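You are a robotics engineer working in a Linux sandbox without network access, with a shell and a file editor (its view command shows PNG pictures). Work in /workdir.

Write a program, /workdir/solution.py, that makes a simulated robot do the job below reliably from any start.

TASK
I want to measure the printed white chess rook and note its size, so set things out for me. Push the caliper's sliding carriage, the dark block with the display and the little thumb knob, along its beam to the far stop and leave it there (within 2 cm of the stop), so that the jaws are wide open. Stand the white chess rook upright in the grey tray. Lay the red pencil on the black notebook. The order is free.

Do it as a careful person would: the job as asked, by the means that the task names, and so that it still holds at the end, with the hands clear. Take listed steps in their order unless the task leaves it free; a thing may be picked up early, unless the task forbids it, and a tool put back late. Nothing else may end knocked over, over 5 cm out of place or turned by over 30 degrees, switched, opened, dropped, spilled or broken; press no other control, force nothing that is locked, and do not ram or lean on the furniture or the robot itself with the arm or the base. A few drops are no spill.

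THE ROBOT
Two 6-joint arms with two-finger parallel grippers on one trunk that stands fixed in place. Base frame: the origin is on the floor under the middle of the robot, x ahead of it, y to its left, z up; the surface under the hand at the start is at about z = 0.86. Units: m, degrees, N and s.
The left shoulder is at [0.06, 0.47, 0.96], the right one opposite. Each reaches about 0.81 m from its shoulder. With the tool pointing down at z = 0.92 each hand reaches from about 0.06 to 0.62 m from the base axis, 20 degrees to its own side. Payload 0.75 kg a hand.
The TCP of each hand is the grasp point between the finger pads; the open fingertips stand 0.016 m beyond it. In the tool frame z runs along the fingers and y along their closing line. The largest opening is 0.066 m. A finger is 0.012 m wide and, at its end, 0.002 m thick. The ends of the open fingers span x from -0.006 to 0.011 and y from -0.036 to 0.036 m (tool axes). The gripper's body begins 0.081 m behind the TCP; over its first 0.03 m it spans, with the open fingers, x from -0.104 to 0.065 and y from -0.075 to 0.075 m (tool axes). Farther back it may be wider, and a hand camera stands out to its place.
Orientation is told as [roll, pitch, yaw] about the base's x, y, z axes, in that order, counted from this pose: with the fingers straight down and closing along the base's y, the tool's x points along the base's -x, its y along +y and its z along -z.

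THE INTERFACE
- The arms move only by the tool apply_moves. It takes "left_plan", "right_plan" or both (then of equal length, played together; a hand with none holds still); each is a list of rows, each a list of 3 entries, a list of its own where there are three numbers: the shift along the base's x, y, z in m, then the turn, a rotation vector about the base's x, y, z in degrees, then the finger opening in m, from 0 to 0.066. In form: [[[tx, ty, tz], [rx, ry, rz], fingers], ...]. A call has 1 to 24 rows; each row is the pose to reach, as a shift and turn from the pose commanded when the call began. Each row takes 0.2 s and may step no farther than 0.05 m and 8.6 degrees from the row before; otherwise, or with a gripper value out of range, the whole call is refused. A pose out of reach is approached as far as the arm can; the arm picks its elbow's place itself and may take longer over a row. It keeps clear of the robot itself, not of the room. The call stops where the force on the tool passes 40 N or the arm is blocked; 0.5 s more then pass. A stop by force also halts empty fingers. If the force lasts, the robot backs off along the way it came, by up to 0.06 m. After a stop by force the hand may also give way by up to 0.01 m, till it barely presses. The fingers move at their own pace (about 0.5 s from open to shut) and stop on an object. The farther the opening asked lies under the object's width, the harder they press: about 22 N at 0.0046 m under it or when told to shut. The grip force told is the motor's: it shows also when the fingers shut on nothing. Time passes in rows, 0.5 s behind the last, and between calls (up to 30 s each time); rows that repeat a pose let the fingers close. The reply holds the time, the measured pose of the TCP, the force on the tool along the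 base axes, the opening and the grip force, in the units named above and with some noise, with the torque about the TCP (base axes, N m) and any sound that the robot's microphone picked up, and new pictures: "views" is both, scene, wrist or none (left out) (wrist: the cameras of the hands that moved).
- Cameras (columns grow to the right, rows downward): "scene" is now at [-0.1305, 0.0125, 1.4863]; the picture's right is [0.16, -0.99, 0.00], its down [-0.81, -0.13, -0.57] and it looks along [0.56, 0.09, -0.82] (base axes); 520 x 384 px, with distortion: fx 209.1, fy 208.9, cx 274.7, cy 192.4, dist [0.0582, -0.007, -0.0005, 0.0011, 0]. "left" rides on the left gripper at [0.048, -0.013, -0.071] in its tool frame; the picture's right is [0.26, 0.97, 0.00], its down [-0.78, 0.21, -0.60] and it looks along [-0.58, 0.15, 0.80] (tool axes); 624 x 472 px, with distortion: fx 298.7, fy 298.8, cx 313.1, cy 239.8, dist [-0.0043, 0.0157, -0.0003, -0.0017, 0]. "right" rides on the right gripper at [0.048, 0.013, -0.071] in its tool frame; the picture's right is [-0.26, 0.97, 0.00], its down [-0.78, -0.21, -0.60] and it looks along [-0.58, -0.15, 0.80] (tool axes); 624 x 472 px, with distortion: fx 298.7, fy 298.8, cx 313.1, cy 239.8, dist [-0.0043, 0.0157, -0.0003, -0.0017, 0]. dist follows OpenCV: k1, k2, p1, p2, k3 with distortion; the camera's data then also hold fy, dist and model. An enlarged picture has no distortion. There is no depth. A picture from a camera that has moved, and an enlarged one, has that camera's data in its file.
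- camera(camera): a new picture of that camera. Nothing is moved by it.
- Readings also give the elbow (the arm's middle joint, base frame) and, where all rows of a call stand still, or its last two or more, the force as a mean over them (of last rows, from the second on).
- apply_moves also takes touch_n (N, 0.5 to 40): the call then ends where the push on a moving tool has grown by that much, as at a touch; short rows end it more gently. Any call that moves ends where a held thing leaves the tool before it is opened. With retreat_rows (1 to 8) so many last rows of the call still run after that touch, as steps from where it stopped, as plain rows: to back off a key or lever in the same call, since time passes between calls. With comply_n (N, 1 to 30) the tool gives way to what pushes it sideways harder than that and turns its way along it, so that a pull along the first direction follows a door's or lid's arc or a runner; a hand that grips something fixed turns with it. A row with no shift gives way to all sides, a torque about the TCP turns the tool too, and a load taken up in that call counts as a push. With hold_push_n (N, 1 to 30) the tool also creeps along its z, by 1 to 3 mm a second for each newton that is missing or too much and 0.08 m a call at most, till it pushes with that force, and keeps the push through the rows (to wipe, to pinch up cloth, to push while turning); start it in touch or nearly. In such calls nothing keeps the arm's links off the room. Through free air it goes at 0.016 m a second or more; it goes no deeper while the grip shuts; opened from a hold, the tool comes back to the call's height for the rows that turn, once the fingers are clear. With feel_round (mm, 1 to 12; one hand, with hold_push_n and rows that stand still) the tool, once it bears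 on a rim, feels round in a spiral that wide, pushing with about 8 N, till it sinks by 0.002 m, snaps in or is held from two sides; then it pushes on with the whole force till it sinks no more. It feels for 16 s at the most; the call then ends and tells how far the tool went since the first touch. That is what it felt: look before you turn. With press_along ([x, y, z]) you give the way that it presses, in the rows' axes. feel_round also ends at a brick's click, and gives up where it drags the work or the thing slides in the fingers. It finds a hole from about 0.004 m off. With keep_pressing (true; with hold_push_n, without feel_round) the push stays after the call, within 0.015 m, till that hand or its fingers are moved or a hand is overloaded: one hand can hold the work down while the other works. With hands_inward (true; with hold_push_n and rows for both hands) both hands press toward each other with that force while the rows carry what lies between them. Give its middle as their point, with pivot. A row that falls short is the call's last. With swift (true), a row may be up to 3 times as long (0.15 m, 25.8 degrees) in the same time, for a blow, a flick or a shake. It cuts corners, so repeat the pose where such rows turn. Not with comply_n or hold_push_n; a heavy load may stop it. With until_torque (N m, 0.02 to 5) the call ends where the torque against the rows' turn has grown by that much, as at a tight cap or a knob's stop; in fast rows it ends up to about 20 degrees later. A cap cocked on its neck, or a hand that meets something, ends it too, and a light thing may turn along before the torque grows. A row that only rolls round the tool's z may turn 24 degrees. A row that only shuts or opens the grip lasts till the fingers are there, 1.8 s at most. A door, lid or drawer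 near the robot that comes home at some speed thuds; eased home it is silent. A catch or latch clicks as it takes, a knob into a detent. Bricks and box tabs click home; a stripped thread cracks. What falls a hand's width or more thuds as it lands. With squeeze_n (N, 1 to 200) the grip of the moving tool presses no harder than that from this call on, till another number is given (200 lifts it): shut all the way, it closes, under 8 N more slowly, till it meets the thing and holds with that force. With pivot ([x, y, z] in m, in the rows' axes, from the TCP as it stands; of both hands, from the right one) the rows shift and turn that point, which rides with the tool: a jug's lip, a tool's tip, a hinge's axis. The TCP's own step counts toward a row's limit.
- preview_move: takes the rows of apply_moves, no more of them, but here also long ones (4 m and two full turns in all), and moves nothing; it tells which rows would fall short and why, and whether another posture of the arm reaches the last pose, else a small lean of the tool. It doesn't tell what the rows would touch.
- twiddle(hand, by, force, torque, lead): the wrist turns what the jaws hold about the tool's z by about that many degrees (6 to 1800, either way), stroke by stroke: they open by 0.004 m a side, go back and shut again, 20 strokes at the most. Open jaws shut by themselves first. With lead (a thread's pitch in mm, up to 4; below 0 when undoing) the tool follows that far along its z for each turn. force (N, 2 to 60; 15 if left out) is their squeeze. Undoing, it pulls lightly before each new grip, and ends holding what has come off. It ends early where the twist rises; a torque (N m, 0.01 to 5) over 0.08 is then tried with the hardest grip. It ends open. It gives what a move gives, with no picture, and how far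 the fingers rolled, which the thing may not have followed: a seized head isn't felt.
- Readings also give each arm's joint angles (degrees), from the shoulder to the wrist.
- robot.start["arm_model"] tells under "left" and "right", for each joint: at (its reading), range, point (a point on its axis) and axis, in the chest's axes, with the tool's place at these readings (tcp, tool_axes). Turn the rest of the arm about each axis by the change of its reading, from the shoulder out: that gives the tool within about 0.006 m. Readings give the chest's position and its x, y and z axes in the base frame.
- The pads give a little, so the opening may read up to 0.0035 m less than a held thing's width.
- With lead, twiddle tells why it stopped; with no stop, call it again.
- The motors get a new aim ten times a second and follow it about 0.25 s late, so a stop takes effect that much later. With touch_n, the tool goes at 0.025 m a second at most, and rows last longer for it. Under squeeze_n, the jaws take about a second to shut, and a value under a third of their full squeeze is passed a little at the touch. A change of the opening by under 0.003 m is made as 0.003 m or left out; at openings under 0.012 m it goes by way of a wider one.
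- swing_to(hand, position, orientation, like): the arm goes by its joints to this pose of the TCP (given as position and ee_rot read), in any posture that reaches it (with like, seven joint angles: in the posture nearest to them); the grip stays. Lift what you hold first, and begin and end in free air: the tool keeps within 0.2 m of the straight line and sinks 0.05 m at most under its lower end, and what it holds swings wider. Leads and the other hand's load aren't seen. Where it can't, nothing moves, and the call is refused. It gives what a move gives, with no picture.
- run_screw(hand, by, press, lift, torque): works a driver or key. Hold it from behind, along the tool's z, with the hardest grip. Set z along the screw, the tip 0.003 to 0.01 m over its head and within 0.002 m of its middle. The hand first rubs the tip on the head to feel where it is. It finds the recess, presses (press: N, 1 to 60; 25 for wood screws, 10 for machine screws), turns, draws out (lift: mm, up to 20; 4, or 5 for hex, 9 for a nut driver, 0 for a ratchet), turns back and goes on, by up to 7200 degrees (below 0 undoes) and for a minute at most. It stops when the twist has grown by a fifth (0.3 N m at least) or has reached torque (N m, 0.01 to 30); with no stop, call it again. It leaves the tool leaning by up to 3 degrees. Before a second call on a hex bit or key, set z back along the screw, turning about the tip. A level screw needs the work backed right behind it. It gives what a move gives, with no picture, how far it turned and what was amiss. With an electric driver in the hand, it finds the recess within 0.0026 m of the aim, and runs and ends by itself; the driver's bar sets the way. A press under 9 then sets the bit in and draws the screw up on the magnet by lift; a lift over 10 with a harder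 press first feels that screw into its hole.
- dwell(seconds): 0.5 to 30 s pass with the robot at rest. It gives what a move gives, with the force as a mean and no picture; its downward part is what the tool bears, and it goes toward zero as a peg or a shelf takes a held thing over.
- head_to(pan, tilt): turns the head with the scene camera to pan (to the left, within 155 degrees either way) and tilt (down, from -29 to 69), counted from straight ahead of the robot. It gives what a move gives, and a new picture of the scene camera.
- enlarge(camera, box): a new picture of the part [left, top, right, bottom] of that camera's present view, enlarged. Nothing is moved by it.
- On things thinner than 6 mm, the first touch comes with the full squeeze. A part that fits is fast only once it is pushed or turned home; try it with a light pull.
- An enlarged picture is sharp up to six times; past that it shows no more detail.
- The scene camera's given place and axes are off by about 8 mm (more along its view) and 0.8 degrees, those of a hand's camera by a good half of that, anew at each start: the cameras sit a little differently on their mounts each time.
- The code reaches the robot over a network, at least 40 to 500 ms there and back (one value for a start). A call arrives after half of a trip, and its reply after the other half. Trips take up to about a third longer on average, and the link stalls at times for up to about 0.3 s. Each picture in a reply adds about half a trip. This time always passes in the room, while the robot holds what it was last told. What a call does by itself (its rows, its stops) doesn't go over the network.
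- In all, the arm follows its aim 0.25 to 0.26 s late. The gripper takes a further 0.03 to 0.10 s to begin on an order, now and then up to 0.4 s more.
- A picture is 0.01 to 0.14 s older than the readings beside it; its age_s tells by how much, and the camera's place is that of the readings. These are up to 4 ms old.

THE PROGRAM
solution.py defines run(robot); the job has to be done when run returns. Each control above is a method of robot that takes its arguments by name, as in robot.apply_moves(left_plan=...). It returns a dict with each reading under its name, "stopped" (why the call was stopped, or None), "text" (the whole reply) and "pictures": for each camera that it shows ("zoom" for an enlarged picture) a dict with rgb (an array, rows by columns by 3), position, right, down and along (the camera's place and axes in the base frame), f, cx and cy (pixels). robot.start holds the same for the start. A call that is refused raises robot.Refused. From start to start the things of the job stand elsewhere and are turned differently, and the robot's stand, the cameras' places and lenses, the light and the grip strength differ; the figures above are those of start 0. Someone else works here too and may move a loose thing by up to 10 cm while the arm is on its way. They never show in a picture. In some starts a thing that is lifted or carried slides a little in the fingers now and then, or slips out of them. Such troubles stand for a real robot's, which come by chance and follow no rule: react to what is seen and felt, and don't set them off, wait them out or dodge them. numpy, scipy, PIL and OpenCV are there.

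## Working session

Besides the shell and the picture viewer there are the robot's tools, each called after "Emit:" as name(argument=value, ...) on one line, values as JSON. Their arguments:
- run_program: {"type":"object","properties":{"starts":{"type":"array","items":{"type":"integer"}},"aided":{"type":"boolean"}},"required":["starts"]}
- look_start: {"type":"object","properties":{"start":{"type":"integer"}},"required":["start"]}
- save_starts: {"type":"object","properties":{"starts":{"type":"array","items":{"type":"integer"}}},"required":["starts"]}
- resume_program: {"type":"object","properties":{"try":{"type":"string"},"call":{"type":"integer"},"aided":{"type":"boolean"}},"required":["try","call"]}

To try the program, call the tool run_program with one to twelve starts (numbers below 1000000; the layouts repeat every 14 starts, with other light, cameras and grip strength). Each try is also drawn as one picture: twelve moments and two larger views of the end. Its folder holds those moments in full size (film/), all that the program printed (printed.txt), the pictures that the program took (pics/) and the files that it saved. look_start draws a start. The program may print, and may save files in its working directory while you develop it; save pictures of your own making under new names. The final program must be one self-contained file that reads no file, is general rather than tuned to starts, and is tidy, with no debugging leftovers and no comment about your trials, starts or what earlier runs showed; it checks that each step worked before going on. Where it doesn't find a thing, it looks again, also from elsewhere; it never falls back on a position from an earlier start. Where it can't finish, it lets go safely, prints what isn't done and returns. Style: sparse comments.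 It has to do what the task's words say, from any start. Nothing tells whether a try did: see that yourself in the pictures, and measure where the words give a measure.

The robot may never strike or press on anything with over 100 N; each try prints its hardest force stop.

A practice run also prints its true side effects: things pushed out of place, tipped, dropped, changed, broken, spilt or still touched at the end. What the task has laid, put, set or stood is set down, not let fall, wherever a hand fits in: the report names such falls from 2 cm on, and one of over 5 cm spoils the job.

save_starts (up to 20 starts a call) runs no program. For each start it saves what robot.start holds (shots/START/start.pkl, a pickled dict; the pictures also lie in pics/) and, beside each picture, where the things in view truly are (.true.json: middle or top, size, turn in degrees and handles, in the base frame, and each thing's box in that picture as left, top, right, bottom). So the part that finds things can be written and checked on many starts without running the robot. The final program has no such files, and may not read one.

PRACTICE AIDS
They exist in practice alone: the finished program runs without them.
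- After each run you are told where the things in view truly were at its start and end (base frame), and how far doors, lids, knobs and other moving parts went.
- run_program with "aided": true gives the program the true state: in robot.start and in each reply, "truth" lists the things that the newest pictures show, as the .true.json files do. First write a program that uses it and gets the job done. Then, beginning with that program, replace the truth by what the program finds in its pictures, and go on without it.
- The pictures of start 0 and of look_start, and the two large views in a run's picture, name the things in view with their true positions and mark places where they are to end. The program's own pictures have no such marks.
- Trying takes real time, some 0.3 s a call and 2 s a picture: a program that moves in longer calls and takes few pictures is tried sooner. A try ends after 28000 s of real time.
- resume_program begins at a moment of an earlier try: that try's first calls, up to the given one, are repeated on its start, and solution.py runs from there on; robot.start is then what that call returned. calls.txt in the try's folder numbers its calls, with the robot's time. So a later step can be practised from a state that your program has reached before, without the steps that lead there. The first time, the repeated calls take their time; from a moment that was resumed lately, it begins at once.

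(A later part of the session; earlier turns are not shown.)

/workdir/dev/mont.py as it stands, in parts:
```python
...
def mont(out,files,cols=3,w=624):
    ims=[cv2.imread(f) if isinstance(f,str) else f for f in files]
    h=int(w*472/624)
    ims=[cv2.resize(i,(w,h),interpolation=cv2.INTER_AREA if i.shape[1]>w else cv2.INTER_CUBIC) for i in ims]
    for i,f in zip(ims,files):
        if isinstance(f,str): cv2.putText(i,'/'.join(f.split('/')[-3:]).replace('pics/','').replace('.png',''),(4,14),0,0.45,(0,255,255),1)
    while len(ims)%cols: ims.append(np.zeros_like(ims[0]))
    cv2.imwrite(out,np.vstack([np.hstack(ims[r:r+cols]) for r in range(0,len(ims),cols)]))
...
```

```bash
cd /workdir && cat src/g_find.py src/m_arm.py
```

```text
# ---------------------------------------------------------------- finding things

def mosaic(pictures):
    """One view from several enlargements by the same camera."""
    f = max(p["f"] for p in pictures)
    centres = np.array([[p["cx"], p["cy"]] for p in pictures])
    scales = np.array([[f / p["f"]] for p in pictures])
    centre = (centres * scales).max(0)
    size = (centre + (np.array([p["rgb"].shape[1::-1] for p in pictures]) - centres) * scales).max(0).astype(int)
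    rgb = np.zeros((size[1], size[0], 3), np.uint8)
    for p, k, shift in zip(pictures, scales[:, 0], centre - centres * scales):
        cv2.warpAffine(np.ascontiguousarray(p["rgb"], np.uint8), np.c_[k * np.eye(2), shift], rgb.shape[1::-1], rgb,
                       cv2.INTER_LINEAR, cv2.BORDER_TRANSPARENT)
    return View(dict(pictures[0], rgb=rgb, f=f, fy=f, cx=centre[0], cy=centre[1]))


def ramp(value, low, high):
    return np.clip((value - low) / (high - low), 0, 1).astype(np.float32)


class Colours:
    """How grey, white and red each pixel is, judged against the wood in the same picture."""

    def __init__(self, view):
        r, g, b = np.moveaxis(np.log(cv2.GaussianBlur(view.rgb.astype(np.float32), (0, 0), 0.7) + 12), -1, 0)
        light, warm, tint = (r + g + b) / 3, r - b, 0.6 * r - g + 0.4 * b
        wood = (warm > 0.2) & (warm < 0.8) & (np.abs(tint) < 0.12) & (light > 4.3)
        usual = [np.median(h[wood]) for h in (light, warm, tint)] if wood.mean() > 0.02 else (5.2, 0.45, 0.0)
        light, warm, tint = light - usual[0], warm - usual[1], tint - usual[2]
        self.grey = ramp(warm, -0.14, -0.28) * ramp(warm, -0.85, -0.65) * ramp(np.abs(tint), 0.22, 0.12)
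        self.white = self.grey * ramp(light, -0.2, 0.1)
        self.red = ramp(tint, 0.07, 0.22) * ramp(r - b, -0.1, 0.1) * ramp(g - b, 0.55, 0.35)
        self.foreign = (np.abs(warm - 0.03) > 0.18) | (np.abs(tint) > 0.1)


class Grid:
    """Cells on the bench, onto which pictures are drawn as if seen from above."""

    def __init__(self, low, high, cell):
        self.low, self.cell = np.array(low[:2], float), cell
        self.xy = np.stack(np.meshgrid(*(np.arange(low[k], high[k], cell) for k in (0, 1)), indexing="ij"), -1)

    def draw(self, view, image, z, unknown=np.nan):
        at = view.project(np.dstack([self.xy, np.full(self.xy.shape[:2], z)])).astype(np.float32)
        return cv2.remap(image.astype(np.float32), at[..., 0], at[..., 1], cv2.INTER_LINEAR, borderValue=unknown)

    def value(self, layer, points):
        cells = np.moveaxis((points[..., :2] - self.low) / self.cell, -1, 0)
        return ndimage.map_coordinates(layer, cells, order=1, mode="nearest")

    @staticmethod
    def within(offsets, yaw, half):
        return (np.abs(offsets @ euler([0, 0, yaw])[:2, :2]) <= half).all(-1)

    def bars(self, evidence, half, gap, rim, step, count):
        """The rectangles that best stand out from their surroundings, as (score, xy, yaw)."""
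        n = int(np.hypot(*(half + gap + rim)) / self.cell) + 1
        offsets = np.stack(np.meshgrid(*[np.arange(-n, n + 1) * self.cell] * 2, indexing="ij"), -1)
        yaws, scores = np.arange(0, 180, step), []
        for yaw in yaws:
            inner = self.within(offsets, yaw, half)
            outer = self.within(offsets, yaw, half + gap + rim) & ~self.within(offsets, yaw, half + gap)
            scores.append(cv2.filter2D(evidence, -1, (inner / inner.sum() - outer / outer.sum()).astype(np.float32)))
        best, turn, found = np.max(scores, 0), np.argmax(scores, 0), []
        for _ in range(count):
            at = np.unravel_index(best.argmax(), best.shape)
            found.append((float(best[at]), self.xy[at], yaws[turn[at]]))
            best[self.within(self.xy - self.xy[at], yaws[turn[at]], np.maximum(half, 0.02))] = -1
        return found


def find_pencil(edges, grid, z):
    """The straight red bar of the pencil's size, which may bear a white gleam, as (score, place)."""
    colours = Colours(edges.view)
    red, white = (grid.draw(edges.view, np.where(edges.blind, np.nan, c), z + PENCIL.height / 2)
                  for c in (colours.red, colours.white))
    paint = np.maximum(red, 0.7 * white * (ndimage.maximum_filter(np.nan_to_num(red), int(0.03 / grid.cell)) > 0.4))
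    score, xy, yaw = grid.bars(np.nan_to_num(paint, nan=0.15), PENCIL.paint, 0.0, 0.009, 3, 1)[0]
    weight = np.nan_to_num(paint) * grid.within(grid.xy - xy, yaw, PENCIL.paint + [0, 0.005])
    if weight.sum() * grid.cell ** 2 < 1e-4:
        return 0.0, upright(xy, yaw, z)
    points, weight = grid.xy[weight > 0], weight[weight > 0]
    mean = np.average(points, 0, weight)
    way = np.linalg.eigh(np.cov(points.T, aweights=weight))[1][:, 1]
    return score, upright(mean + way * ((xy - mean) @ way), bearing(way), z)


def find_caliper(edges, places, slides, radius, spread, sigma):
    """Fits the beam and the carriage's position on it, as (score, place, caliper)."""
    fits = [(*edges.locate(c, places, radius, spread, sigma, keep=1), c) for c in map(Caliper, slides)]
    _, place, caliper = max(fits, key=lambda f: f[0])
    for step in (0.002, 0.0007):
        options = [Caliper(s) for s in np.clip(caliper.slid + step * np.arange(-5, 6), 0, Caliper.travel)]
        places = [[(place[0] - k * (c.slid - caliper.slid) * place[1][:, 0], place[1]) for k in (0, 1)] for c in options]
        place, caliper = max(((p, c) for c, pair in zip(options, places) for p in pair),
                             key=lambda f: edges.score(f[1], f[0]))
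        place = edges.refine(caliper, place, np.array(spread), (3, 2, 2))
    return edges.score(caliper, place), place, caliper


def varied(place, eye, depths, turns):
    """Guesses round a place: nearer and farther from the eye, and turned about the vertical."""
    return [(place[0] + d * unit(place[0] - eye), euler([0, 0, t]) @ place[1]) for d in depths for t in turns]


class Survey:
    """What one view shows of the bench; things that it doesn't find are None."""
    LOW, HIGH = (0.13, -0.46), (0.78, 0.68)
    LEEWAY = [0.015, 0.015, 0.015, 1, 1, 8]

    def __init__(self, edges, zoom):
        self.edges, self.view, self.zoom = edges, edges.view, zoom
        self.colours = Colours(self.view)
        self.grid = Grid(self.LOW, self.HIGH, 0.003)
        self.notebook = self.find_box(NOTEBOOK, 0.68)
        self.tray = self.find_box(TRAY, 0.74)
        self.caliper, self.slid = self.find_caliper()
        score, pencil = find_pencil(edges, Grid(self.LOW, self.HIGH, 0.002), TABLE)
        self.pencil = self.grounded(pencil) if score > 0.48 else None
        self.rook = self.find_rook()

    def grey_bars(self, half, z, gap, count):
        grey = self.grid.draw(self.view, np.where(self.edges.blind, 0.4, self.colours.grey), TABLE + z, 0.4)
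        return self.grid.bars(grey, half, gap, 0.012, 5, count)

    def onto(self, place, z):
        return self.view.at_height(self.view.project(place[0]), z), place[1]

    def grounded(self, place):
        """The place moved along the line of sight onto what it rests on."""
        for below, half, z in ((self.notebook, NOTEBOOK.half, NOTEBOOK.height), (self.tray, TRAY.half, TRAY.floor)):
            raised = self.onto(place, TABLE + z)
            if below and (np.abs(local(below, raised[0])[:2]) < half).all():
                return raised
        return self.onto(place, TABLE)

    def find_box(self, shape, least):
        for fill, xy, yaw in self.grey_bars(shape.half, 0.6 * shape.height, 0.6 * shape.height + 0.005, 10):
            guesses = varied(upright(xy, yaw), self.view.origin, (-0.03, 0, 0.03), [0, 4, -4, 9, -9, 15, -15, 86, 90, 94])
            score, place = self.edges.locate(shape, guesses, 0.03, self.LEEWAY, 1.5, keep=3)
            note(type(shape).__name__[0], round(fill, 2), round(score, 2))
            if score > least:
                return self.onto(place, TABLE)
        return None

    def find_caliper(self):
        fits = [(fill, *find_caliper(self.edges, [upright(xy, yaw + turn + d) for turn in (0, 180) for d in (-3, 0, 3)],
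                                     np.linspace(0, Caliper.travel, 9), 0.03, self.LEEWAY, 1.5))
                for fill, xy, yaw in self.grey_bars(np.array([0.1, 0.009]), 0.004, 0.004, 3)]
        note("Caliper", [(round(f[0], 2), round(f[1], 2)) for f in fits[:3]])
        fill, score, place, caliper = max(fits, key=lambda f: f[0] + 2 * f[1])
        return (self.onto(place, TABLE), caliper.slid) if score > 0.6 and fill > 0.55 else (None, None)

    def find_rook(self):
        white = ndimage.gaussian_filter(self.grid.draw(self.view, self.colours.white, TABLE + 0.05, 0.0), 2.0)
        peaks = (white == ndimage.maximum_filter(white, 9)) & (white > 0.1)
        fits = [self.edges.locate(ROOK, [upright(xy, a) for a in range(0, 72, 12)], 0.015, self.LEEWAY, 1.0, keep=1)
                for xy in self.grid.xy[peaks]]
        for first, place in sorted(fits, key=lambda f: -f[0])[:4]:
            close = self.zoom(place[0] + 0.025 * UP)
            score, place = close.locate(ROOK, varied(place, close.view.origin, [0], range(0, 72, 8)), 0.01, self.LEEWAY)
            note("Rook", round(first, 2), round(score, 2))
            if score > 0.58:
                return self.grounded(place)
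        return None

    def relief(self, but=None):
        """How tall something may be at each cell, for all that this view tells."""
        foreign = ndimage.binary_fill_holes(ndimage.binary_closing(self.colours.foreign, iterations=2))
        layers = [self.grid.draw(self.view, foreign, TABLE + z, 0.0) > 0.5 for z in np.arange(0.004, 0.1, 0.004)]
        off_bench = np.cumprod(layers[0] | (self.grid.draw(self.view, self.edges.blind, TABLE, 1.0) > 0), 0)
        heights = 0.004 * np.cumprod(layers, 0).sum(0) * (1 - off_bench)
        for shape, place in ((NOTEBOOK, self.notebook), (Caliper, self.caliper), (TRAY, self.tray), (ROOK, self.rook)):
            if place:
                under = self.grid.within(self.grid.xy - place[0][:2], yaw_of(place), shape.half + 0.006)
                heights[under] = 0.0 if shape is but else shape.height
        return heights


# ---------------------------------------------------------------- arms

class Link:
    """The robot, with its latest readings."""

    def __init__(self, robot):
        self.robot, self.state = robot, robot.start

    def call(self, name, **arguments):
        try:
            reply = getattr(self.robot, name)(**arguments)
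        except self.robot.Refused as refusal:
            raise Trouble(f"{name} was refused: {refusal}") from None
        if "left_position" in reply:
            self.state = reply
        return reply


class Arm:
    LEEWAY = [0.012, 0.012, 0.012, 3, 3, 8]

    def __init__(self, link, side):
        self.link, self.side = link, side
        self.opening = WIDE
        self.lens, self.lens_score = LENS + [0, -0.013 if side == "left" else 0.013, 0], 0.55
        self.calibrate(View(link.state["pictures"][side]))

    def read(self, name):
        return self.link.state[f"{self.side}_{name}"]

    @property
    def pose(self):
        return self.unwound(np.r_[self.read("position"), self.read("ee_rot")])

    @property
    def frame(self):
        return self.pose[:3], axes(self.pose)

    def unwound(self, pose):
        """The same pose with its yaw counted so that a straight blend keeps the wrist in range."""
        pose = np.array(pose, float)
        out = bearing(pose[:3] - SHOULDER[self.side])
        pose[5] = out + wrap(pose[5] - out)
        return pose

    def calibrate(self, view):
        """Finds from the open fingertips where the camera really sits on the hand."""
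        if self.read("grip_width") > WIDE - 0.003 and self.lens_score < 0.88:
            guesses = varied(self.frame, view.origin, np.arange(-0.012, 0.0121, 0.002), [0])
            score, place = Edges(view).locate(Fingers(self.read("grip_width")), guesses, 0.012, [0.005] * 3 + [0] * 3)
            if score > self.lens_score:
                self.lens, self.lens_score = local(place, view.origin), score

    def look(self, held=None):
        """The hand camera's edges, less the fingers and the held (shape, place in the tool frame)."""
        view = View(self.link.call("camera", camera=self.side)["pictures"][self.side])
        self.calibrate(view)
        view.origin = world(self.frame, self.lens)
        blind = Fingers(self.read("grip_width")).cover(view, self.frame)
        if held:
            blind |= held[0].cover(view, compose(self.frame, held[1]))
        return Edges(view, blind)

    def spot(self, shape, place, radius, turns=(-3, 0, 3), held=None):
        """Looks for the shape within `radius` of where it is expected, as (score, place)."""
        edges, level = self.look(held), place[0][2]
        eye, sigma = edges.view.origin, 2.0 if shape.half[0] < 0.03 else 3.0
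        guesses = varied(place, eye, np.linspace(-0.5, 0.5, 7 if radius > 0.04 else 3) * radius, turns)
        first = edges.locate(shape, guesses, radius, self.LEEWAY, sigma, 6, level)
        second = edges.locate(shape, varied(first[1], eye, (-0.006, 0, 0.006), (-2, 0, 2)), 0.005, self.LEEWAY)
        score, found = max(first, second, key=lambda f: f[0])
        note("spot", type(shape).__name__, round(score, 2), ((found[0] - place[0]) * 1000).round())
        return score * (abs(found[0][2] - level) < 0.03), found

    def levelled(self, place):
        """The place without the part of its error that comes from the hand's unread tilt."""
        turn = Rotation.align_vectors([UP], [place[1][:, 2]])[0].as_matrix()
        return self.pose[:3] + turn @ (place[0] - self.pose[:3]), turn @ place[1]

    def play(self, start, poses, **options):
        rows = [[[float(v) for v in p[:3] - start[:3]],
                 [float(v) for v in Rotation.from_matrix(axes(p) @ axes(start).T).as_rotvec(degrees=True)],
                 float(self.opening)] for p in poses]
        reply = self.link.call("apply_moves", **{f"{self.side}_plan": rows}, **options)
        if reply["stopped"]:
            raise Trouble(f"the {self.side} arm was stopped: {reply['stopped']}")

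    def move(self, *targets, speed=0.18):
        """Straight lines through the targets, each eased at both ends."""
        start = last = self.pose
        path = []
        for target in map(self.unwound, targets):
            rows = max(np.linalg.norm(target[:3] - last[:3]) / (0.2 * speed), np.abs(target[3:] - last[3:]).sum() / 6.5)
            t = np.linspace(0, 1, int(1.25 * rows) + 2)[1:]
            path += [last + s * (target - last) for s in t - 0.25 * np.sin(2 * np.pi * t) / (2 * np.pi)]
            last = target
        path.append(last)
        for i in range(0, len(path), 24):
            self.play(start, path[i:i + 24])
            start = path[i:i + 24][-1]

    def settle(self, target, tolerance=0.002, speed=0.08):
        """Moves to the target and takes up what the joints' friction leaves over."""
        target = self.unwound(target)
        for _ in range(6):
            off = target - self.pose
            if np.linalg.norm(off[:3]) < tolerance and np.abs(off[3:]).max() < 1.2 + 200 * tolerance:
                break
            self.move(target, speed=speed)

    def fingers(self, opening):
        self.opening = opening
        self.play(self.pose, [self.pose] * 4)

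    def ease(self):
        """Takes the push off; the joints' friction keeps the hand where it is."""
        self.play(self.pose, [shifted(self.pose, 0.005 * UP)])

    def rise(self, height):
        self.settle(shifted(self.pose, height * UP), 0.006)

    def press(self, force, shift=(0, 0, 0), rows=6):
        """Pushes down with this force, which stays on, while moving by `shift`."""
        here = self.pose
        self.play(here, [shifted(here, np.array(shift) * (k + 1) / rows) for k in range(rows)],
                  hold_push_n=force, press_along=[0, 0, -1], keep_pressing=True)

    def touch_down(self, expected, leeway):
        """Sinks gently till the hand bears on something within `leeway` of the expected height."""
        force = 3
        for _ in range(12):
            before = self.pose[2]
            self.press(force)
            note("touch", force, round((self.pose[2] - expected) * 1000, 1), self.read("ft_force")[2])
            if self.pose[2] < expected - leeway:
                raise Trouble("nothing bears the hand where it should")
            if before - self.pose[2] < 0.0012:
                if self.pose[2] < expected + leeway:
                    return
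                force += 2
                if force > 7:
                    break
        raise Trouble("something is in the way under the hand")

    def holds(self, width):
        return self.opening == 0 and abs(self.read("grip_width") - width) < 0.002 + 0.3 * width

    def park(self):
        here, park = self.pose, PARK[self.side]
        if np.linalg.norm(here[:3] - park[:3]) > 0.03:
            out = shifted(backed(here, 0.035), 0.025 * UP)
            inward = unit((SHOULDER[self.side] - here[:3]) * [1, 1, 0]) * 0.04 * (posture(self.side, out)[0] > 0.54)
            self.move(shifted(here, 0.015 * UP), out, shifted(out, inward + max(0.02, TABLE + 0.14 - out[2]) * UP), speed=0.1)
            self.opening = WIDE
            self.move(park)
```

```bash
cd /workdir && cat src/n_plan.py src/p_job.py; cat dev/tail.py dev/build.sh dev/rep.py dev/log.py dev/lib.py
```

```text
# ---------------------------------------------------------------- choosing poses

def lookout(side, point, distance, like):
    """An easy pose, turned about as `like`, that has the point mid-picture at this distance."""
    ahead = LENS + distance * np.array([-np.sin(np.radians(20)), 0, np.cos(np.radians(20))])
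    options = []
    for pitch, turn in itertools.product(range(-50, 1, 5), range(-180, 180, 15)):
        pose = np.r_[point, 0, pitch, like[5] + turn]
        pose = shifted(pose, -axes(pose) @ ahead)
        pose[2] = max(pose[2], TABLE + 0.1)
        options.append((strain(side, pose) + ((pitch - min(like[4], 0)) / 30) ** 2 + (turn / 90) ** 2, pose))
    return cheapest(options, "a look")[1]


def cheapest(options, purpose):
    best = min(options, key=lambda option: option[0])
    if not np.isfinite(best[0]):
        raise Trouble(f"no pose in reach for {purpose}")
    return best


def gripper_points(opening):
    """Points on the hand's outside, in the tool frame."""
    sections = np.array([(TIP, -0.003, 0.009, 0.003), (-0.014, -0.01, 0.016, 0.012), (-0.03, -0.014, 0.02, 0.02),
                         (-0.045, -0.018, 0.023, 0.04), (-0.07, -0.024, 0.028, 0.04)])
    fingers = [(np.interp(-z, -sections[:, 0], sections[:, k]),
                side * (opening / 2 + t * np.interp(-z, -sections[:, 0], sections[:, 3])), z)
               for z in np.arange(TIP, -0.07, -0.008) for k in (1, 2) for t in (0, 0.5, 1) for side in (-1, 1)]
    body = itertools.product(np.linspace(-0.104, 0.065, 12), np.linspace(-0.075, 0.075, 11), (-0.081, -0.11))
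    camera = itertools.product((0.035, 0.05, 0.065), (-0.03, -0.015, 0, 0.015, 0.03), (-0.064, -0.075))
    return np.array([*fingers, *body, *camera])


class Room:
    """The free space over the bench."""

    def __init__(self, survey, but=None):
        self.grid = survey.grid
        self.heights = ndimage.maximum_filter(survey.relief(but), 5)

    def cost(self, side, pose, points):
        """How hard the pose and the way up from it are for the arm, and how near the hand comes to things."""
        effort = max(strain(side, pose), strain(side, shifted(pose, 0.055 * UP)))
        if not np.isfinite(effort):
            return effort
        p = world((pose[:3], axes(pose)), points)
        margin = np.minimum(0.015, 0.25 * (TIP - points[:, 2]))
        lack = TABLE + self.grid.value(self.heights, p) + margin - p[:, 2]
        return effort + (max(0, lack.max()) / 0.018) ** 2

    def tallest(self, a, b, width):
        """The greatest height within `width` of the way from a to b."""
        half = (np.linalg.norm((b - a)[:2]) / 2 + width, width)
        return self.heights[self.grid.within(self.grid.xy - (a + b)[:2] / 2, bearing(b - a), half)].max(initial=0)


def rook_grip(head, pitch, yaw):
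    pose = np.r_[head, 0, pitch, yaw]
    return shifted(pose, -axes(pose) @ PAD)


def plan_rook(room, head, goal):
    """The hand, and its poses for taking the rook by the head and for standing it at the goal."""
    points, options = gripper_points(ROOK_OPENING), []
    for side, pitch in itertools.product(SHOULDER, range(0, -51, -5)):
        cost, poses = ((pitch + 20) / 25) ** 2, []
        for at in (head, goal):
            grips = [rook_grip(at, pitch, bearing(at - SHOULDER[side]) + turn) for turn in range(-90, 91, 10)]
            costs = [room.cost(side, grip, points) for grip in grips]
            cost += min(costs)
            poses.append(grips[int(np.argmin(costs))])
        options.append((cost, side, *poses))
    return cheapest(options, "moving the rook")[1:]


def pencil_grip(place, roll, pitch, flip):
    """The pose with the jaws square to the pencil and the fingertips on what it lies on."""
    closing = euler([roll, pitch, 0])[:, 1]
    pose = np.r_[place[0], roll, pitch, yaw_of(place) + flip + 90 - bearing(closing)]
    pose = shifted(pose, -axes(pose) @ [PAD[0], 0, TIP - 0.004])
    tips = np.array([(x, 0, TIP) for x in (-0.003, 0.009)]) @ axes(pose).T
    pose[2] = place[0][2] - tips[:, 2].min()
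    return pose


def plan_pencil(room, pencil, goal):
    """The hand, its lean, its turn on the pencil, and the pencil's turn on the goal."""
    points, options = gripper_points(PENCIL_OPENING), []
    for side, roll, pitch in itertools.product(SHOULDER, (0, -7, 7, -14, 14), range(-35, 21, 5)):
        take = min((room.cost(side, pencil_grip(pencil, roll, pitch, flip), points), flip) for flip in (0, 180))
        lay = min((room.cost(side, pencil_grip(goal, roll, pitch, flip + turn), points), flip + turn)
                  for flip in (0, 180) for turn in (-25, 25))
        options.append((take[0] + lay[0] + (roll / 9) ** 2 + (pitch / 22) ** 2, side, (roll, pitch), take[1], lay[1]))
    return cheapest(options, "moving the pencil")[1:]


def carriage_pose(place, slid, pitch):
    """The pose with the fingertips on the carriage's top."""
    pose = np.r_[world(place, Caliper(slid).top), 0, pitch, yaw_of(place)]
    return shifted(pose, -axes(pose) @ [PAD[0], 0, TIP])


def plan_caliper(room, place):
    points = gripper_points(0.008)
    options = [(sum(room.cost(side, carriage_pose(place, slid, pitch), points) for slid in (0, Caliper.travel))
                + (pitch / 10) ** 2, side, pitch) for side in SHOULDER for pitch in range(-30, 21, 10)]
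    return cheapest(options, "the caliper")[1:]


# ---------------------------------------------------------------- the job

class Job:
    TRIES = 6

    def __init__(self, robot):
        self.link = Link(robot)
        self.arms = {side: Arm(self.link, side) for side in SHOULDER}
        self.push = 8

    def run(self):
        steps = {"the caliper's carriage is not at its far stop": (self.caliper_open, self.open_caliper),
                 "the rook does not stand in the tray": (self.rook_in_tray, self.move_rook),
                 "the pencil does not lie on the notebook": (self.pencil_on_notebook, self.move_pencil)}
        tries = dict.fromkeys(steps, 0)
        while True:
            self.withdraw()
            bench = self.survey()
            undone = [name for name, (done, _) in steps.items() if not done(bench)]
            name = min(undone, key=tries.get, default=None)
            if name is None or tries[name] == self.TRIES:
                break
            tries[name] += 1
            try:
                steps[name][1](bench)
            except Trouble as trouble:
                print(f"Looking again: {trouble}.")
        print("Not done: " + "; ".join(undone) + "." if undone else "All done.")

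    def withdraw(self):
        for arm in self.arms.values():
            for _ in range(3):
                try:
                    arm.park()
                    break
                except Trouble as trouble:
                    print(f"While withdrawing, {trouble}.")

    # ------------------------------------------------------------ looking

    def enlarge(self, scene, points):
        pixels = scene.project(points)
        box = np.r_[np.maximum(pixels.min(0), 0), np.minimum(pixels.max(0), scene.size)]
        return self.link.call("enlarge", camera="scene", box=[int(v) for v in box])["pictures"]["zoom"]

    def survey(self):
        scene = View(self.link.call("head_to", pan=6, tilt=45)["pictures"]["scene"])
        cuts = np.linspace(Survey.LOW[1], Survey.HIGH[1], 4)
        view = mosaic([self.enlarge(scene, list(itertools.product((Survey.LOW[0], Survey.HIGH[0]), span, [TABLE])))
                       for span in zip(cuts - 0.01, cuts[1:] + 0.01)])

        def zoom(point):
            reach = np.linalg.norm(point - scene.origin) * np.array([0.17, 0.125, 0]) @ scene.axes.T
            return Edges(View(self.enlarge(scene, [point - reach, point + reach])))

        return Survey(Edges(view, view.rgb.max(-1) == 0, unseen=1.0), zoom)

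    @staticmethod
    def caliper_open(bench):
        return bench.caliper is not None and bench.slid > Caliper.travel - 0.01

    @staticmethod
    def rook_in_tray(bench):
        return bool(bench.rook and bench.tray) and (np.abs(local(bench.tray, bench.rook[0])[:2]) < TRAY.half - 0.012).all()

    @staticmethod
    def pencil_on_notebook(bench):
        if not (bench.pencil and bench.notebook):
            return False
        ends = world(bench.pencil, np.array([[-1, 0, 0], [1, 0, 0]]) * PENCIL.half[0])
        return (np.abs(local(bench.notebook, ends)[:, :2]) < NOTEBOOK.half + 0.01).all()

    @staticmethod
    def need(**things):
        for name, place in things.items():
            if place is None:
                raise Trouble(f"the {name} is not in sight")

    @staticmethod
    def seek(arm, name, point, distance, like, find):
        """Finds a thing with the hand's camera, from farther off if need be."""
        for more in (0.0, 0.09):
            pose = lookout(arm.side, point, distance + more, like)
            arm.move(shifted(arm.pose, max(0, TABLE + 0.12 - arm.pose[2]) * UP), pose)
            score, *found = find(0.07 + more / 2)
            if score > 0.62:
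                return found[0] if len(found) == 1 else found
        raise Trouble(f"the hand's camera doesn't find the {name}")

    @staticmethod
    def confirm(name, fit, least=0.55):
        if fit[0] < least:
            raise Trouble(f"the {name} is no longer where it was")
        return fit[1]

    # ------------------------------------------------------------ the caliper

    def open_caliper(self, bench):
        self.need(caliper=bench.caliper)
        side, pitch = plan_caliper(Room(bench), bench.caliper)
        arm, place, slid = self.arms[side], bench.caliper, bench.slid

        def fit(radius, slides):
            edges = arm.look()
            guesses = varied(place, edges.view.origin, np.linspace(-0.3, 0.3, 5) * radius, (-5, 0, 5))
            score, found, caliper = find_caliper(edges, guesses, slides, radius, arm.LEEWAY, 3.0)
            note("caliper", round(score, 2), round(caliper.slid, 4), ((found[0] - place[0]) * 1000).round())
            return score, (found, caliper.slid)

        place, slid = self.seek(arm, "caliper", world(place, [-0.04, 0, 0]), 0.22, carriage_pose(place, 0, pitch),
                                lambda radius: fit(radius, [slid]))
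        if abs(wrap(yaw_of(place) - yaw_of(bench.caliper))) > 9:
            raise Trouble("the caliper has been turned")
        beam = yaw_of(bench.caliper) - yaw_of(place)  # the scene camera tells directions better than the wrist
        stroke_length = 0.0
        for _ in range(6):
            arm.opening = WIDE
            arm.settle(shifted(carriage_pose(place, 0, pitch), 0.04 * UP), 0.005, 0.12)
            before = slid
            place, slid = self.confirm("caliper", fit(0.04, np.linspace(slid, slid + stroke_length, 1 + int(stroke_length / 0.008))))
            if slid > Caliper.travel - 0.006:
                return
            slides = stroke_length > 0 and slid - before > 0.6 * min(stroke_length, Caliper.travel - before)
            if stroke_length and not slides:
                self.push = min(self.push + 8, 30)
            stroke_length = min(Caliper.travel - slid + 0.006, 0.2 if slides else 0.025)
            self.slide(arm, carriage_pose(place, slid, pitch), stroke_length * heading(yaw_of(place) + beam))

    def slide(self, arm, start, shift):
        """Pushes the carriage along with the fingertips on its top, which also keeps the caliper in place."""
        arm.opening = 0.008
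        arm.move(shifted(start, 0.025 * UP), speed=0.12)
        arm.settle(shifted(start, 0.008 * UP), 0.003)
        arm.touch_down(start[2], 0.011)
        end = arm.pose[:3] + shift
        arm.press(self.push)
        for _ in range(4):
            rest = (end - arm.pose[:3]) * [1, 1, 0]
            if rest @ unit(shift) < 0.002:
                break
            rest *= min(1, 0.09 / np.linalg.norm(rest))
            arm.press(self.push, rest, int(np.linalg.norm(rest) / 0.004) + 1)
        arm.rise(0.03)

    # ------------------------------------------------------------ the rook

    def move_rook(self, bench):
        self.need(rook=bench.rook, tray=bench.tray)
        room, rook, floor = Room(bench, but=ROOK), bench.rook, np.array([0, 0, TRAY.floor])
        side, take, put = plan_rook(room, rook[0] + ROOK.head, bench.tray[0] + floor + ROOK.head)
        lift = np.clip(room.tallest(rook[0], bench.tray[0], 0.02), TRAY.height, 0.07) + 0.018
        arm = self.arms[side]
        note("plan", side, take[4:].round(), put[5].round(), round(lift, 3))
        tray = self.seek(arm, "tray", bench.tray[0], 0.24, put,
                         lambda radius: arm.spot(TRAY, bench.tray, radius, range(-8, 9, 4)))
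        rook = self.seek(arm, "rook", rook[0] + 0.03 * UP, 0.19, take,
                         lambda radius: arm.spot(ROOK, rook, radius, range(0, 72, 9)))

        def grip():
            return rook_grip(world(rook, ROOK.head), *take[4:])

        arm.move(shifted(backed(grip(), 0.07), 0.015 * UP), speed=0.12)
        for distance, tolerance in ((0.04, 0.004), (0.0, 0.003)):
            arm.settle(backed(grip(), distance), tolerance, 0.06)
            rook = self.confirm("rook", arm.spot(ROOK, rook, 0.015))
            arm.opening = ROOK_OPENING
        arm.settle(grip())
        home = arm.pose
        held = ROOK, relative(arm.frame, rook)
        self.close(arm, "rook", 2 * ROOK.profile[-1, 1])
        try:
            arm.rise(lift)
            goal = rook_grip(world(tray, floor) + ROOK.head, *put[4:])
            arm.move(shifted(goal, (lift - TRAY.floor) * UP), speed=0.12)
            tray = self.confirm("tray", arm.spot(TRAY, tray, 0.02, held=held), 0.45)
        except Trouble:
            if arm.holds(2 * ROOK.profile[-1, 1]):
                self.set_down(arm, home, lift, ROOK_OPENING)
            raise
        self.set_down(arm, rook_grip(world(tray, floor) + ROOK.head, *put[4:]), lift - TRAY.floor, ROOK_OPENING)

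    @staticmethod
    def close(arm, name, width):
        wide = arm.opening
        arm.fingers(0.0)
        note("grip", arm.read("grip_width"), arm.read("grip_force"))
        if not arm.holds(width):
            arm.fingers(wide)
            raise Trouble(f"the fingers missed the {name}")

    @staticmethod
    def set_down(arm, pose, lift, opening):
        arm.settle(shifted(pose, lift * UP), 0.005, 0.12)
        arm.settle(shifted(pose, 0.012 * UP), 0.004, 0.06)
        arm.touch_down(pose[2], 0.018)
        arm.ease()
        arm.fingers(opening)

    # ------------------------------------------------------------ the pencil

    def move_pencil(self, bench):
        self.need(pencil=bench.pencil, notebook=bench.notebook)
        room, pencil, cover = Room(bench), bench.pencil, np.array([0, 0, NOTEBOOK.height])

        def top(notebook):
            return world(notebook, cover), notebook[1]

        side, lean, flip, turn = plan_pencil(room, pencil, top(bench.notebook))
        lift = np.clip(room.tallest(pencil[0], bench.notebook[0], 0.095), NOTEBOOK.height, 0.065) + 0.025
        arm = self.arms[side]
        note("plan", side, lean, flip, turn, round(lift, 3))

        def fit(radius):
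            score, found = find_pencil(arm.look(), Grid(pencil[0] - radius - 0.1, pencil[0] + radius + 0.1, 0.0015), pencil[0][2])
            note("pencil", round(score, 2), ((found[0] - pencil[0]) * 1000).round())
            return score, upright(found[0], yaw_of(pencil) + wrap(yaw_of(found) - yaw_of(pencil), 180), found[0][2])

        notebook = self.seek(arm, "notebook", bench.notebook[0], 0.33, pencil_grip(bench.notebook, *lean, turn),
                             lambda radius: arm.spot(NOTEBOOK, bench.notebook, radius, range(-8, 9, 4)))
        notebook = arm.levelled(notebook)
        pencil = self.seek(arm, "pencil", pencil[0], 0.24, pencil_grip(pencil, *lean, flip), fit)
        arm.move(shifted(pencil_grip(pencil, *lean, flip), 0.08 * UP))
        arm.opening = PENCIL_OPENING
        for height in (0.045, 0.022):
            arm.settle(shifted(pencil_grip(pencil, *lean, flip), height * UP), 0.004)
            seen = self.confirm("pencil", fit(0.02))
            along, across, _ = local(seen, pencil[0])
            if abs(along) > 0.04 or abs(across) > 0.025 or abs(wrap(yaw_of(seen) - yaw_of(pencil))) > 12:
                raise Trouble("the pencil has moved")
            pencil = world(seen, [along / 2, 0, 0]), seen[1]
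        take = pencil_grip(pencil, *lean, flip)
        arm.settle(shifted(take, 0.014 * UP))
        arm.touch_down(take[2], 0.018)
        home = arm.pose
        held = PENCIL, relative(arm.frame, (np.r_[pencil[0][:2], home[2] - take[2] + pencil[0][2]], pencil[1]))
        self.close(arm, "pencil", 0.0075)
        try:
            arm.rise(lift)
            arm.move(shifted(pencil_grip(top(notebook), *lean, turn), max(lift - NOTEBOOK.height, 0.04) * UP), speed=0.14)
            seen = self.confirm("notebook", arm.spot(NOTEBOOK, notebook, 0.02, held=held), 0.4)
            notebook = (notebook[0] + seen[0]) / 2, seen[1]
        except Trouble:
            if arm.holds(0.0075):
                self.set_down(arm, home, lift, PENCIL_OPENING)
            raise
        self.set_down(arm, pencil_grip(top(notebook), *lean, turn), 0.04, 0.02)


def run(robot):
    Job(robot).run()


import pickle as _pickle
_LOG, _NOTES = [], []
def note(*a): _NOTES.append(f"[{len(_LOG)}] " + " ".join(str(x) for x in a))
_call = Link.call
def _logged(self, name, **kw):
    r = _call(self, name, **kw)
    _LOG.append((name, kw, r, self.state if r is not self.state else None))
    return r
Link.call = _logged
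_print = print
def print(*a):
    _print(*a); note("PRINT", *a)
def run(robot):
    _LOG.append(("start", {}, robot.start, None))
    try:
        Job(robot).run()
    finally:
        open("notes.txt", "w").write("\n".join(_NOTES) + "\n")
        _pickle.dump(_LOG, open("log.pkl", "wb"))
#!/bin/bash
cd /workdir
if [ "$1" = dev ]; then cat src/*.py dev/tail.py $2 > solution.py; else cat src/*.py | grep -v '^ *note(' > solution.py; fi
python3 -m pyflakes solution.py 2>/dev/null; python3 -c "import ast;ast.parse(open('solution.py').read())" && wc -l solution.py
import sys,re,glob,pickle,numpy as np
for d in sorted(glob.glob(f'runs/{sys.argv[1]}*'),key=lambda d:int(d.split('start')[1])):
    L=pickle.load(open(d+'/log.pkl','rb')); N=[re.sub(r'\s+',' ',l.strip()) for l in open(d+'/notes.txt')]
    if len(sys.argv)>2:
        print(d,';'.join(l for l in N if re.search(sys.argv[2],l)).replace('. ',' ').replace('.]',']').replace('[ ','['))
        continue
    def low(pat): 
        v=[float(m.group(1)) for l in N for m in [re.search(pat+r' ([0-9.]+)',l)] if m]; return min(v) if v else None
    print(d[5:],len(L),'min',{k:low(p) for k,p in dict(r='spot Rook',t='spot Tray',n='spot Notebook',p='] pencil',c='] caliper').items()},[l.replace('PRINT Looking again: ','') for l in N if 'PRINT' in l])
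import sys,pickle,numpy as np
L=pickle.load(open(f'runs/{sys.argv[1]}/log.pkl','rb'))
for span in sys.argv[2:]:
    a,b=map(int,span.split('-'))
    for i in range(a,min(b+1,len(L))):
        name,kw,r,st=L[i]; side='left' if 'left_plan' in kw else 'right' if 'right_plan' in kw else None
        if side:
            p=kw[side+'_plan']; print(i,side[0],len(p),(np.array(p[-1][0])*1000).round().astype(int),kw.get('hold_push_n',''),'->',(np.array(r[side+'_position'])*1000).round(1),r[side+'_ee_rot'],'F',r[side+'_ft_force'],'g',r[side+'_grip_width'],r[side+'_grip_force'],r['stopped'] or '')
        else: print(i,name,[(t['name'][-6:],t['centre'],t.get('yaw')) for t in r.get('truth',[]) if 'centre' in t and t['name'] in('chess rook','pencil','notebook','caliper','parts tray')] if name=='camera' else '')
import sys,glob,pickle,time,os; sys.path.insert(0,'/workdir/dev')
for f in sorted(glob.glob('/workdir/src/*.py')): exec(compile(open(f).read(),f,'exec'))
from show import pics
from mont import mont
RUNS=sorted(r.split('/')[-1] for r in glob.glob('/workdir/runs/00[67]_*'))
def draw(E,shape,place,crop=None,k=2,txt='',extra=()):
    px,n=E.trace(shape.outline(E.view,place),place)
    c=(px.min(0)+px.max(0))/2; w=crop or max(20,(px.max(0)-px.min(0)).max()*0.65); k=k*100/w
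    M=np.array([[k,0,-k*(c[0]-w*1.32)],[0,k,-k*(c[1]-w)]])
    im=E.view.rgb[...,::-1].copy(); im[E.blind]=im[E.blind]//2+np.array([90,0,0],np.uint8)
    im=cv2.warpAffine(im,M,(int(2.64*w*k),int(2*w*k)),flags=cv2.INTER_CUBIC)
    for sh,pl in ((shape,place),)+tuple(extra):
        px,n=E.trace(sh.outline(E.view,pl),pl)
        for p in px@M[:,:2].T+M[:,2]: cv2.circle(im,(int(p[0]*8),int(p[1]*8)),8,(0,255,0) if sh is shape else (255,255,0),-1,cv2.LINE_AA,3)
    cv2.putText(im,txt,(3,18),0,0.6,(0,255,255),2)
    return im
def tilt(R): return np.degrees(np.arccos(np.clip(R[2,2],-1,1)))
def note(*a): print(*a,end=' ')
```

```bash
cd /workdir && python3 dev/rep.py 009_start8 '.' | cut -c1-4000; echo; ls runs/009_start8 runs/009_start8/pics | head -80; cat dev/mont.py; grep -n "" layouts.txt | head -30 | cut -c1-260
```

```text
runs/009_start8 [9] N 0.98 0.78;[9] T 0.9 0.34;[9] T 0.88 0.86;[9] Caliper [(0.78, 0.73), (0.59, 0.27), (0.59, 0.35)];[10] Rook 0.58 0.78;[12] caliper 0.78 0.0007 [4 -16 3];[15] caliper 0.79 0.0007 [2 -1 2];[18] touch 3 2.7 8.5;[19] touch 3 -4.0 7.3;[20] touch 3 -5.5 8.0;[21] touch 3 -5.5 7.4;[29] caliper 0.82 0.0257 [-1 0 2];[37] touch 3 6.1 1.8;[46] caliper 0.72 0.118 [0 7 -7];[52] N 0.98 0.78;[52] T 0.9 0.33;[52] T 0.88 0.86;[52] Caliper [(0.8, 0.73), (0.59, 0.29), (0.58, 0.34)];[53] Rook 0.57 0.78;[53] plan right [-50 -27] 44.0 0.088;[56] spot Tray 0.82 [20 -22 -1];[58] spot Rook 0.67 [2 -25 -5];[62] spot Rook 0.66 [3 -2 2];[65] spot Rook 0.71 [1 0 1];[66] grip 0.024 20.7;[70] spot Tray 0.42 [13 5 -13];[76] touch 3 3.3 4.7;[77] touch 3 0.3 10.0;[78] touch 3 0.3 8.6;[80] PRINT Looking again: the tray is no longer where it was.;[86] N 0.98 0.78;[86] T 0.9 0.33;[86] T 0.88 0.85;[86] Caliper [(0.8, 0.73), (0.59, 0.29), (0.59, 0.35)];[87] Rook 0.53 0.76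;[87] plan left (0, -10) 180 205 0.053;[89] spot Notebook 0.81 [13 16 -5];[91] pencil 0.79 [20 -1 0];[94] pencil 0.75 [5 -22 0];[96] pencil 0.71 [6 -15 0];[98] touch 3 1.8 6.2;[99] touch 3 -3.5 11.7;[100] touch 3 -3.5 5.1;[101] grip 0.0061 21.1;[106] spot Notebook 0.62 [-5 -7 0];[110] touch 3 7.1 6.3;[111] touch 3 1.6 8.0;[112] touch 3 0.8 9.9;[120] N 0.92 0.77;[120] T 0.9 0.33;[120] T 0.88 0.85;[120] Caliper [(0.8, 0.73), (0.61, 0.23), (0.58, 0.35)];[121] Rook 0.53 0.76;[121] plan right [-50 -17] 44.0 0.088;[124] spot Tray 0.82 [19 -23 0];[126] spot Rook 0.61 [15 -24 -2];[128] spot Rook 0.51 [8 -27 -2];[128] PRINT Looking again: the hand's camera doesn't find the rook.;[134] N 0.92 0.77;[134] T 0.9 0.31;[134] T 0.88 0.85;[134] Caliper [(0.8, 0.74), (0.61, 0.23), (0.58, 0.35)];[135] Rook 0.53 0.75;[135] plan right [-50 -17] 44.0 0.088;[138] spot Tray 0.83 [19 -24 0];[140] spot Rook 0.61 [15 -24 -3];[142] spot Rook 0.52 [7 -27 -1];[142] PRINT Looking again: the hand's camera doesn't find the rook.;[148] N 0.92 0.78;[148] T 0.9 0.33;[148] T 0.88 0.86;[148] Caliper [(0.8, 0.73), (0.61, 0.24), (0.59, 0.35)];[149] Rook 0.53 0.75;[149] plan right [-50 -17] 44.0 0.088;[152] spot Tray 0.82 [20 -23 -0];[154] spot Rook 0.61 [15 -23 -3];[156] spot Rook 0.53 [8 -27 -3];[156] PRINT Looking again: the hand's camera doesn't find the rook.;[162] N 0.92 0.78;[162] T 0.9 0.32;[162] T 0.88 0.86;[162] Caliper [(0.8, 0.73), (0.61, 0.23), (0.59, 0.38)];[163] Rook 0.53 0.76;[163] plan right [-50 -17] 44.0 0.088;[165] spot Tray 0.84 [20 -23 -0];[167] spot Rook 0.58 [15 -24 -2];[169] spot Rook 0.52 [10 -25 -4];[169] PRINT Looking again: the hand's camera doesn't find the rook.;[175] N 0.92 0.77;[175] T 0.9 0.32;[175] T 0.88 0.86;[175] Caliper [(0.8, 0.73), (0.61, 0.26), (0.58, 0.31)];[176] Rook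 0.53 0.76;[176] plan right [-50 -17] 44.0 0.088;[179] spot Tray 0.83 [19 -23 0];[181] spot Rook 0.63 [15 -24 -2];[185] spot Rook 0.68 [-9 -3 -1];[187] spot Rook 0.68 [1 1 1];[192] grip 0.0234 20.8;[196] spot Tray 0.42 [1 2 -1];[201] touch 3 0.0 7.7;[202] touch 3 -0.1 9.3;[204] PRINT Looking again: the tray is no longer where it was.;[210] N 0.92 0.77;[210] T 0.9 0.31;[210] T 0.88 0.85;[210] Caliper [(0.8, 0.73), (0.61, 0.24), (0.58, 0.35)];[211] Rook 0.52 0.76;[211] PRINT Not done: the rook does not stand in the tray.

runs/009_start8:
calls.txt
film
film.png
log.pkl
notes.txt
pics
printed.txt
solution.py

runs/009_start8/pics:
000_left.json
000_left.png
000_right.json
000_right.png
000_scene.json
000_scene.png
007_scene.json
007_scene.png
008_zoom.json
008_zoom.png
009_zoom.json
009_zoom.png
010_zoom.json
010_zoom.png
011_zoom.json
011_zoom.png
014_right.json
014_right.png
018_right.json
018_right.png
035_right.json
035_right.png
056_right.json
056_right.png
060_scene.json
060_scene.png
061_zoom.json
061_zoom.png
062_zoom.json
062_zoom.png
063_zoom.json
063_zoom.png
064_zoom.json
064_zoom.png
069_right.json
069_right.png
072_right.json
072_right.png
077_right.json
077_right.png
080_right.json
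080_right.png
087_right.json
087_right.png
103_scene.json
103_scene.png
104_zoom.json
104_zoom.png
105_zoom.json
105_zoom.png
106_zoom.json
106_zoom.png
107_zoom.json
107_zoom.png
110_left.json
110_left.png
112_left.json
112_left.png
116_left.json
116_left.png
118_left.json
118_left.png
129_left.json
129_left.png
142_scene.json
142_scene.png
143_zoom.json
143_zoom.png
144_zoom.json
import sys,cv2,numpy as np
def mont(out,files,cols=3,w=624):
    ims=[cv2.imread(f) if isinstance(f,str) else f for f in files]
    h=int(w*472/624)
    ims=[cv2.resize(i,(w,h),interpolation=cv2.INTER_AREA if i.shape[1]>w else cv2.INTER_CUBIC) for i in ims]
    for i,f in zip(ims,files):
        if isinstance(f,str): cv2.putText(i,'/'.join(f.split('/')[-3:]).replace('pics/','').replace('.png',''),(4,14),0,0.45,(0,255,255),1)
    while len(ims)%cols: ims.append(np.zeros_like(ims[0]))
    cv2.imwrite(out,np.vstack([np.hstack(ims[r:r+cols]) for r in range(0,len(ims),cols)]))
if __name__=='__main__':
    mont(sys.argv[1],sys.argv[4:],int(sys.argv[2]),int(sys.argv[3]))
1:== 0 [0.2959, 0.194, 1.1231] [0.2865, -0.0436, 1.0585] [9.3, 55.5] [-0.1305  0.0125  1.4863] 209.1 298.7 [0.0001, 0.0001, 0.96]
2:    caliper slider [0.323, -0.159, 0.868] None None  [[0.32, -0.145, 0.869]] [0.0, 1.0, 0.0] 0.0 [0.0, 0.12]
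3:    chess rook [0.501, 0.023, 0.884] [0.034, 0.034, 0.048] 158.0 0    
4:    parts tray_top [0.553, 0.16, 0.864] [0.114, 0.084] 76.0     
5:    pencil [0.265, 0.093, 0.864] [0.172, 0.008, 0.008] -137.0 0    
6:    notebook [0.377, 0.451, 0.866] [0.155, 0.21, 0.013] 22.0 0    
7:    caliper [0.34, -0.095, 0.862] [0.21, 0.056, 0.004] 90.0 0    
8:    corner bracket [0.515, -0.08, 0.88] [0.05, 0.036, 0.04] 106.0 0    
9:    chess pawn [0.565, -0.035, 0.882] [0.03, 0.03, 0.045] -55.0 0    
10:    tinned lamp board [0.565, -0.15, 0.866] [0.07, 0.05, 0.013] -86.0 0    
11:    bearing drawer [0.394, -0.005, 0.715] None None  [[0.198, -0.005, 0.75]] [-1.0, 0.0, 0.0] 0.0 [0.0, 0.336]
12:    parts tray [0.553, 0.16, 0.874] [0.12, 0.09, 0.028] 76.0 0    
13:    pasted sensor board [0.565, -0.25, 0.866] [0.07, 0.05, 0.013] -96.0 0    
14:    soldering iron [0.591, 0.3, 0.899] [0.018, 0.188, 0.018] -90.0 0    
15:    soldering iron rest [0.625, 0.3, 0.883] [0.05, 0.12, 0.046] -90.0 0    
16:    kit cup [0.545, 0.47, 0.888] [0.084, 0.084, 0.055] 90.0 0    
17:== 1 [0.3845, 0.2937, 1.0596] [0.2778, -0.0827, 1.0591] [10.3, 57.7] [-0.1334  0.0133  1.4834] 217.8 298.7 [-0.0, -0.0, 0.9601]
18:    caliper slider [0.323, -0.209, 0.868] None None  [[0.32, -0.195, 0.869]] [0.0, 1.0, 0.0] 0.0 [0.0, 0.12]
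19:    chess rook [0.545, -0.023, 0.884] [0.034, 0.034, 0.048] 47.0 0    
20:    parts tray_top [0.49, 0.173, 0.864] [0.114, 0.084] 1.0     
21:    pencil [0.34, 0.063, 0.864] [0.172, 0.008, 0.008] -68.0 0    
22:    notebook [0.341, 0.45, 0.866] [0.155, 0.21, 0.013] -140.0 0    
23:    caliper [0.34, -0.145, 0.862] [0.21, 0.056, 0.004] 90.0 0    
24:    parts tray [0.49, 0.173, 0.874] [0.12, 0.09, 0.028] 1.0 0    
25:    kit cup [0.545, 0.42, 0.888] [0.084, 0.084, 0.055] 90.0 0    
26:    soldering iron [0.591, 0.25, 0.899] [0.018, 0.188, 0.018] -90.0 0    
27:    soldering iron rest [0.625, 0.25, 0.883] [0.05, 0.12, 0.046] -90.0 0    
28:    corner bracket [0.515, -0.13, 0.88] [0.05, 0.036, 0.04] 106.0 0    
29:    nut cup [0.545, 0.53, 0.89] [0.076, 0.076, 0.06] 90.0 0    
30:    chess pawn [0.565, -0.085, 0.882] [0.03, 0.03, 0.045] -55.0 0    
```

```bash
cd /workdir && cat > dev/pic.py <<'E'
import sys,pickle,numpy as np,cv2
sys.path.insert(0,'/workdir/dev')
from mont import mont
# pic.py run cols w idx... (idx as in the notes: the call before it)
L=pickle.load(open(f'/workdir/runs/{sys.argv[1]}/log.pkl','rb')); ims=[]
for i in map(int,sys.argv[4:]):
    j=i-1
    while not L[j][2].get('pictures'): j-=1
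    p=list(L[j][2]['pictures'].values())[0]; im=np.ascontiguousarray(p['rgb'][...,::-1]).copy()
    cv2.putText(im,f'{j}',(4,24),0,0.8,(0,255,255),2); ims.append(im)
mont('/workdir/v/a.png',ims,int(sys.argv[2]),int(sys.argv[3]))
E
python3 dev/pic.py 009_start8 3 520 56 58 62 70 126 128; python3 dev/log.py 009_start8 54-70
```

```text
54 r 1 [0 0 0]  -> [484.2 -73.5 955.4] [-0.5, -38.7, 43.5] F [-12.4, -13.4, 0.4] g 0.0655 0.1 
55 camera [('s rook', [0.457, -0.238, 0.884], 104.0), ('pencil', [0.439, 0.011, 0.864], 113.0), ('tebook', [0.34, 0.382, 0.866], -135.0), ('s tray', [0.594, 0.004, 0.874], -44.0), ('aliper', [0.339, -0.238, 0.862], 90.0)]
56 r 16 [-113 -107    6]  -> [ 374.6 -174.9  959.9] [-1.8, -41.3, -25.3] F [3.1, 3.7, -3.2] g 0.0655 0.0 
57 camera [('s rook', [0.457, -0.238, 0.884], 104.0), ('pencil', [0.439, 0.011, 0.864], 113.0), ('tebook', [0.34, 0.382, 0.866], -135.0), ('aliper', [0.339, -0.238, 0.862], 90.0), ('s tray', [0.594, 0.004, 0.874], -44.0)]
58 r 4 [ 28 -44   2]  -> [ 402.  -217.9  958.3] [-1.3, -49.7, -25.8] F [8.7, 15.9, -2.6] g 0.0655 0.0 
59 r 6 [ 21 -11 -31]  -> [ 421.1 -229.   941. ] [3.2, -50.4, -29.2] F [1.2, 2.9, 7.5] g 0.0655 0.2 
60 r 3 [  2   0 -14]  -> [ 421.3 -232.   925.5] [-0.5, -49.8, -26.3] F [-7.8, -9.2, 1.9] g 0.0655 0.1 
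61 camera [('s rook', [0.457, -0.238, 0.884], 104.0), ('pencil', [0.439, 0.011, 0.864], 113.0), ('tebook', [0.34, 0.382, 0.866], -135.0), ('aliper', [0.339, -0.238, 0.862], 90.0), ('s tray', [0.594, 0.004, 0.874], -44.0)]
62 r 6 [ 31 -13 -22]  -> [ 450.1 -247.8  900.7] [-0.8, -49.7, -26.3] F [-9.7, -9.1, 3.1] g 0.0525 0.1 
63 r 2 [2 3 3]  -> [ 453.2 -244.5  903.1] [0.2, -50.1, -26.7] F [-11.0, -10.8, 2.2] g 0.0525 0.0 
64 camera [('s rook', [0.457, -0.238, 0.884], 104.0), ('pencil', [0.439, 0.011, 0.864], 113.0), ('tebook', [0.34, 0.382, 0.866], -135.0), ('aliper', [0.339, -0.238, 0.862], 90.0), ('s tray', [0.594, 0.004, 0.874], -44.0)]
65 r 4 [0 0 0]  -> [ 454.5 -243.8  903.6] [0.7, -50.2, -27.2] F [-7.5, -6.9, 2.6] g 0.024 20.7 
66 r 8 [ 0  0 88]  -> [ 454.7 -242.8  974.5] [-2.2, -49.8, -24.9] F [0.3, -0.9, -10.2] g 0.024 21.1 
67 r 3 [ 0 -1 17]  -> [ 454.7 -242.4  992.9] [0.4, -50.2, -26.6] F [3.1, 4.1, -7.7] g 0.024 20.8 
68 r 16 [141 242   2]  -> [5.9440e+02 5.0000e-01 1.0043e+03] [3.9, -49.4, 40.3] F [-29.1, -22.1, -7.5] g 0.024 21.1 
69 camera [('s rook', [0.593, 0.005, 0.981], 172.0), ('pencil', [0.439, 0.011, 0.864], 113.0), ('tebook', [0.34, 0.382, 0.866], -135.0), ('s tray', [0.594, 0.004, 0.874], -44.0)]
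70 r 16 [-141 -245  -13]  -> [ 459.  -243.   984.2] [-2.4, -50.6, -24.6] F [13.5, 13.4, -2.9] g 0.024 22.1 
```

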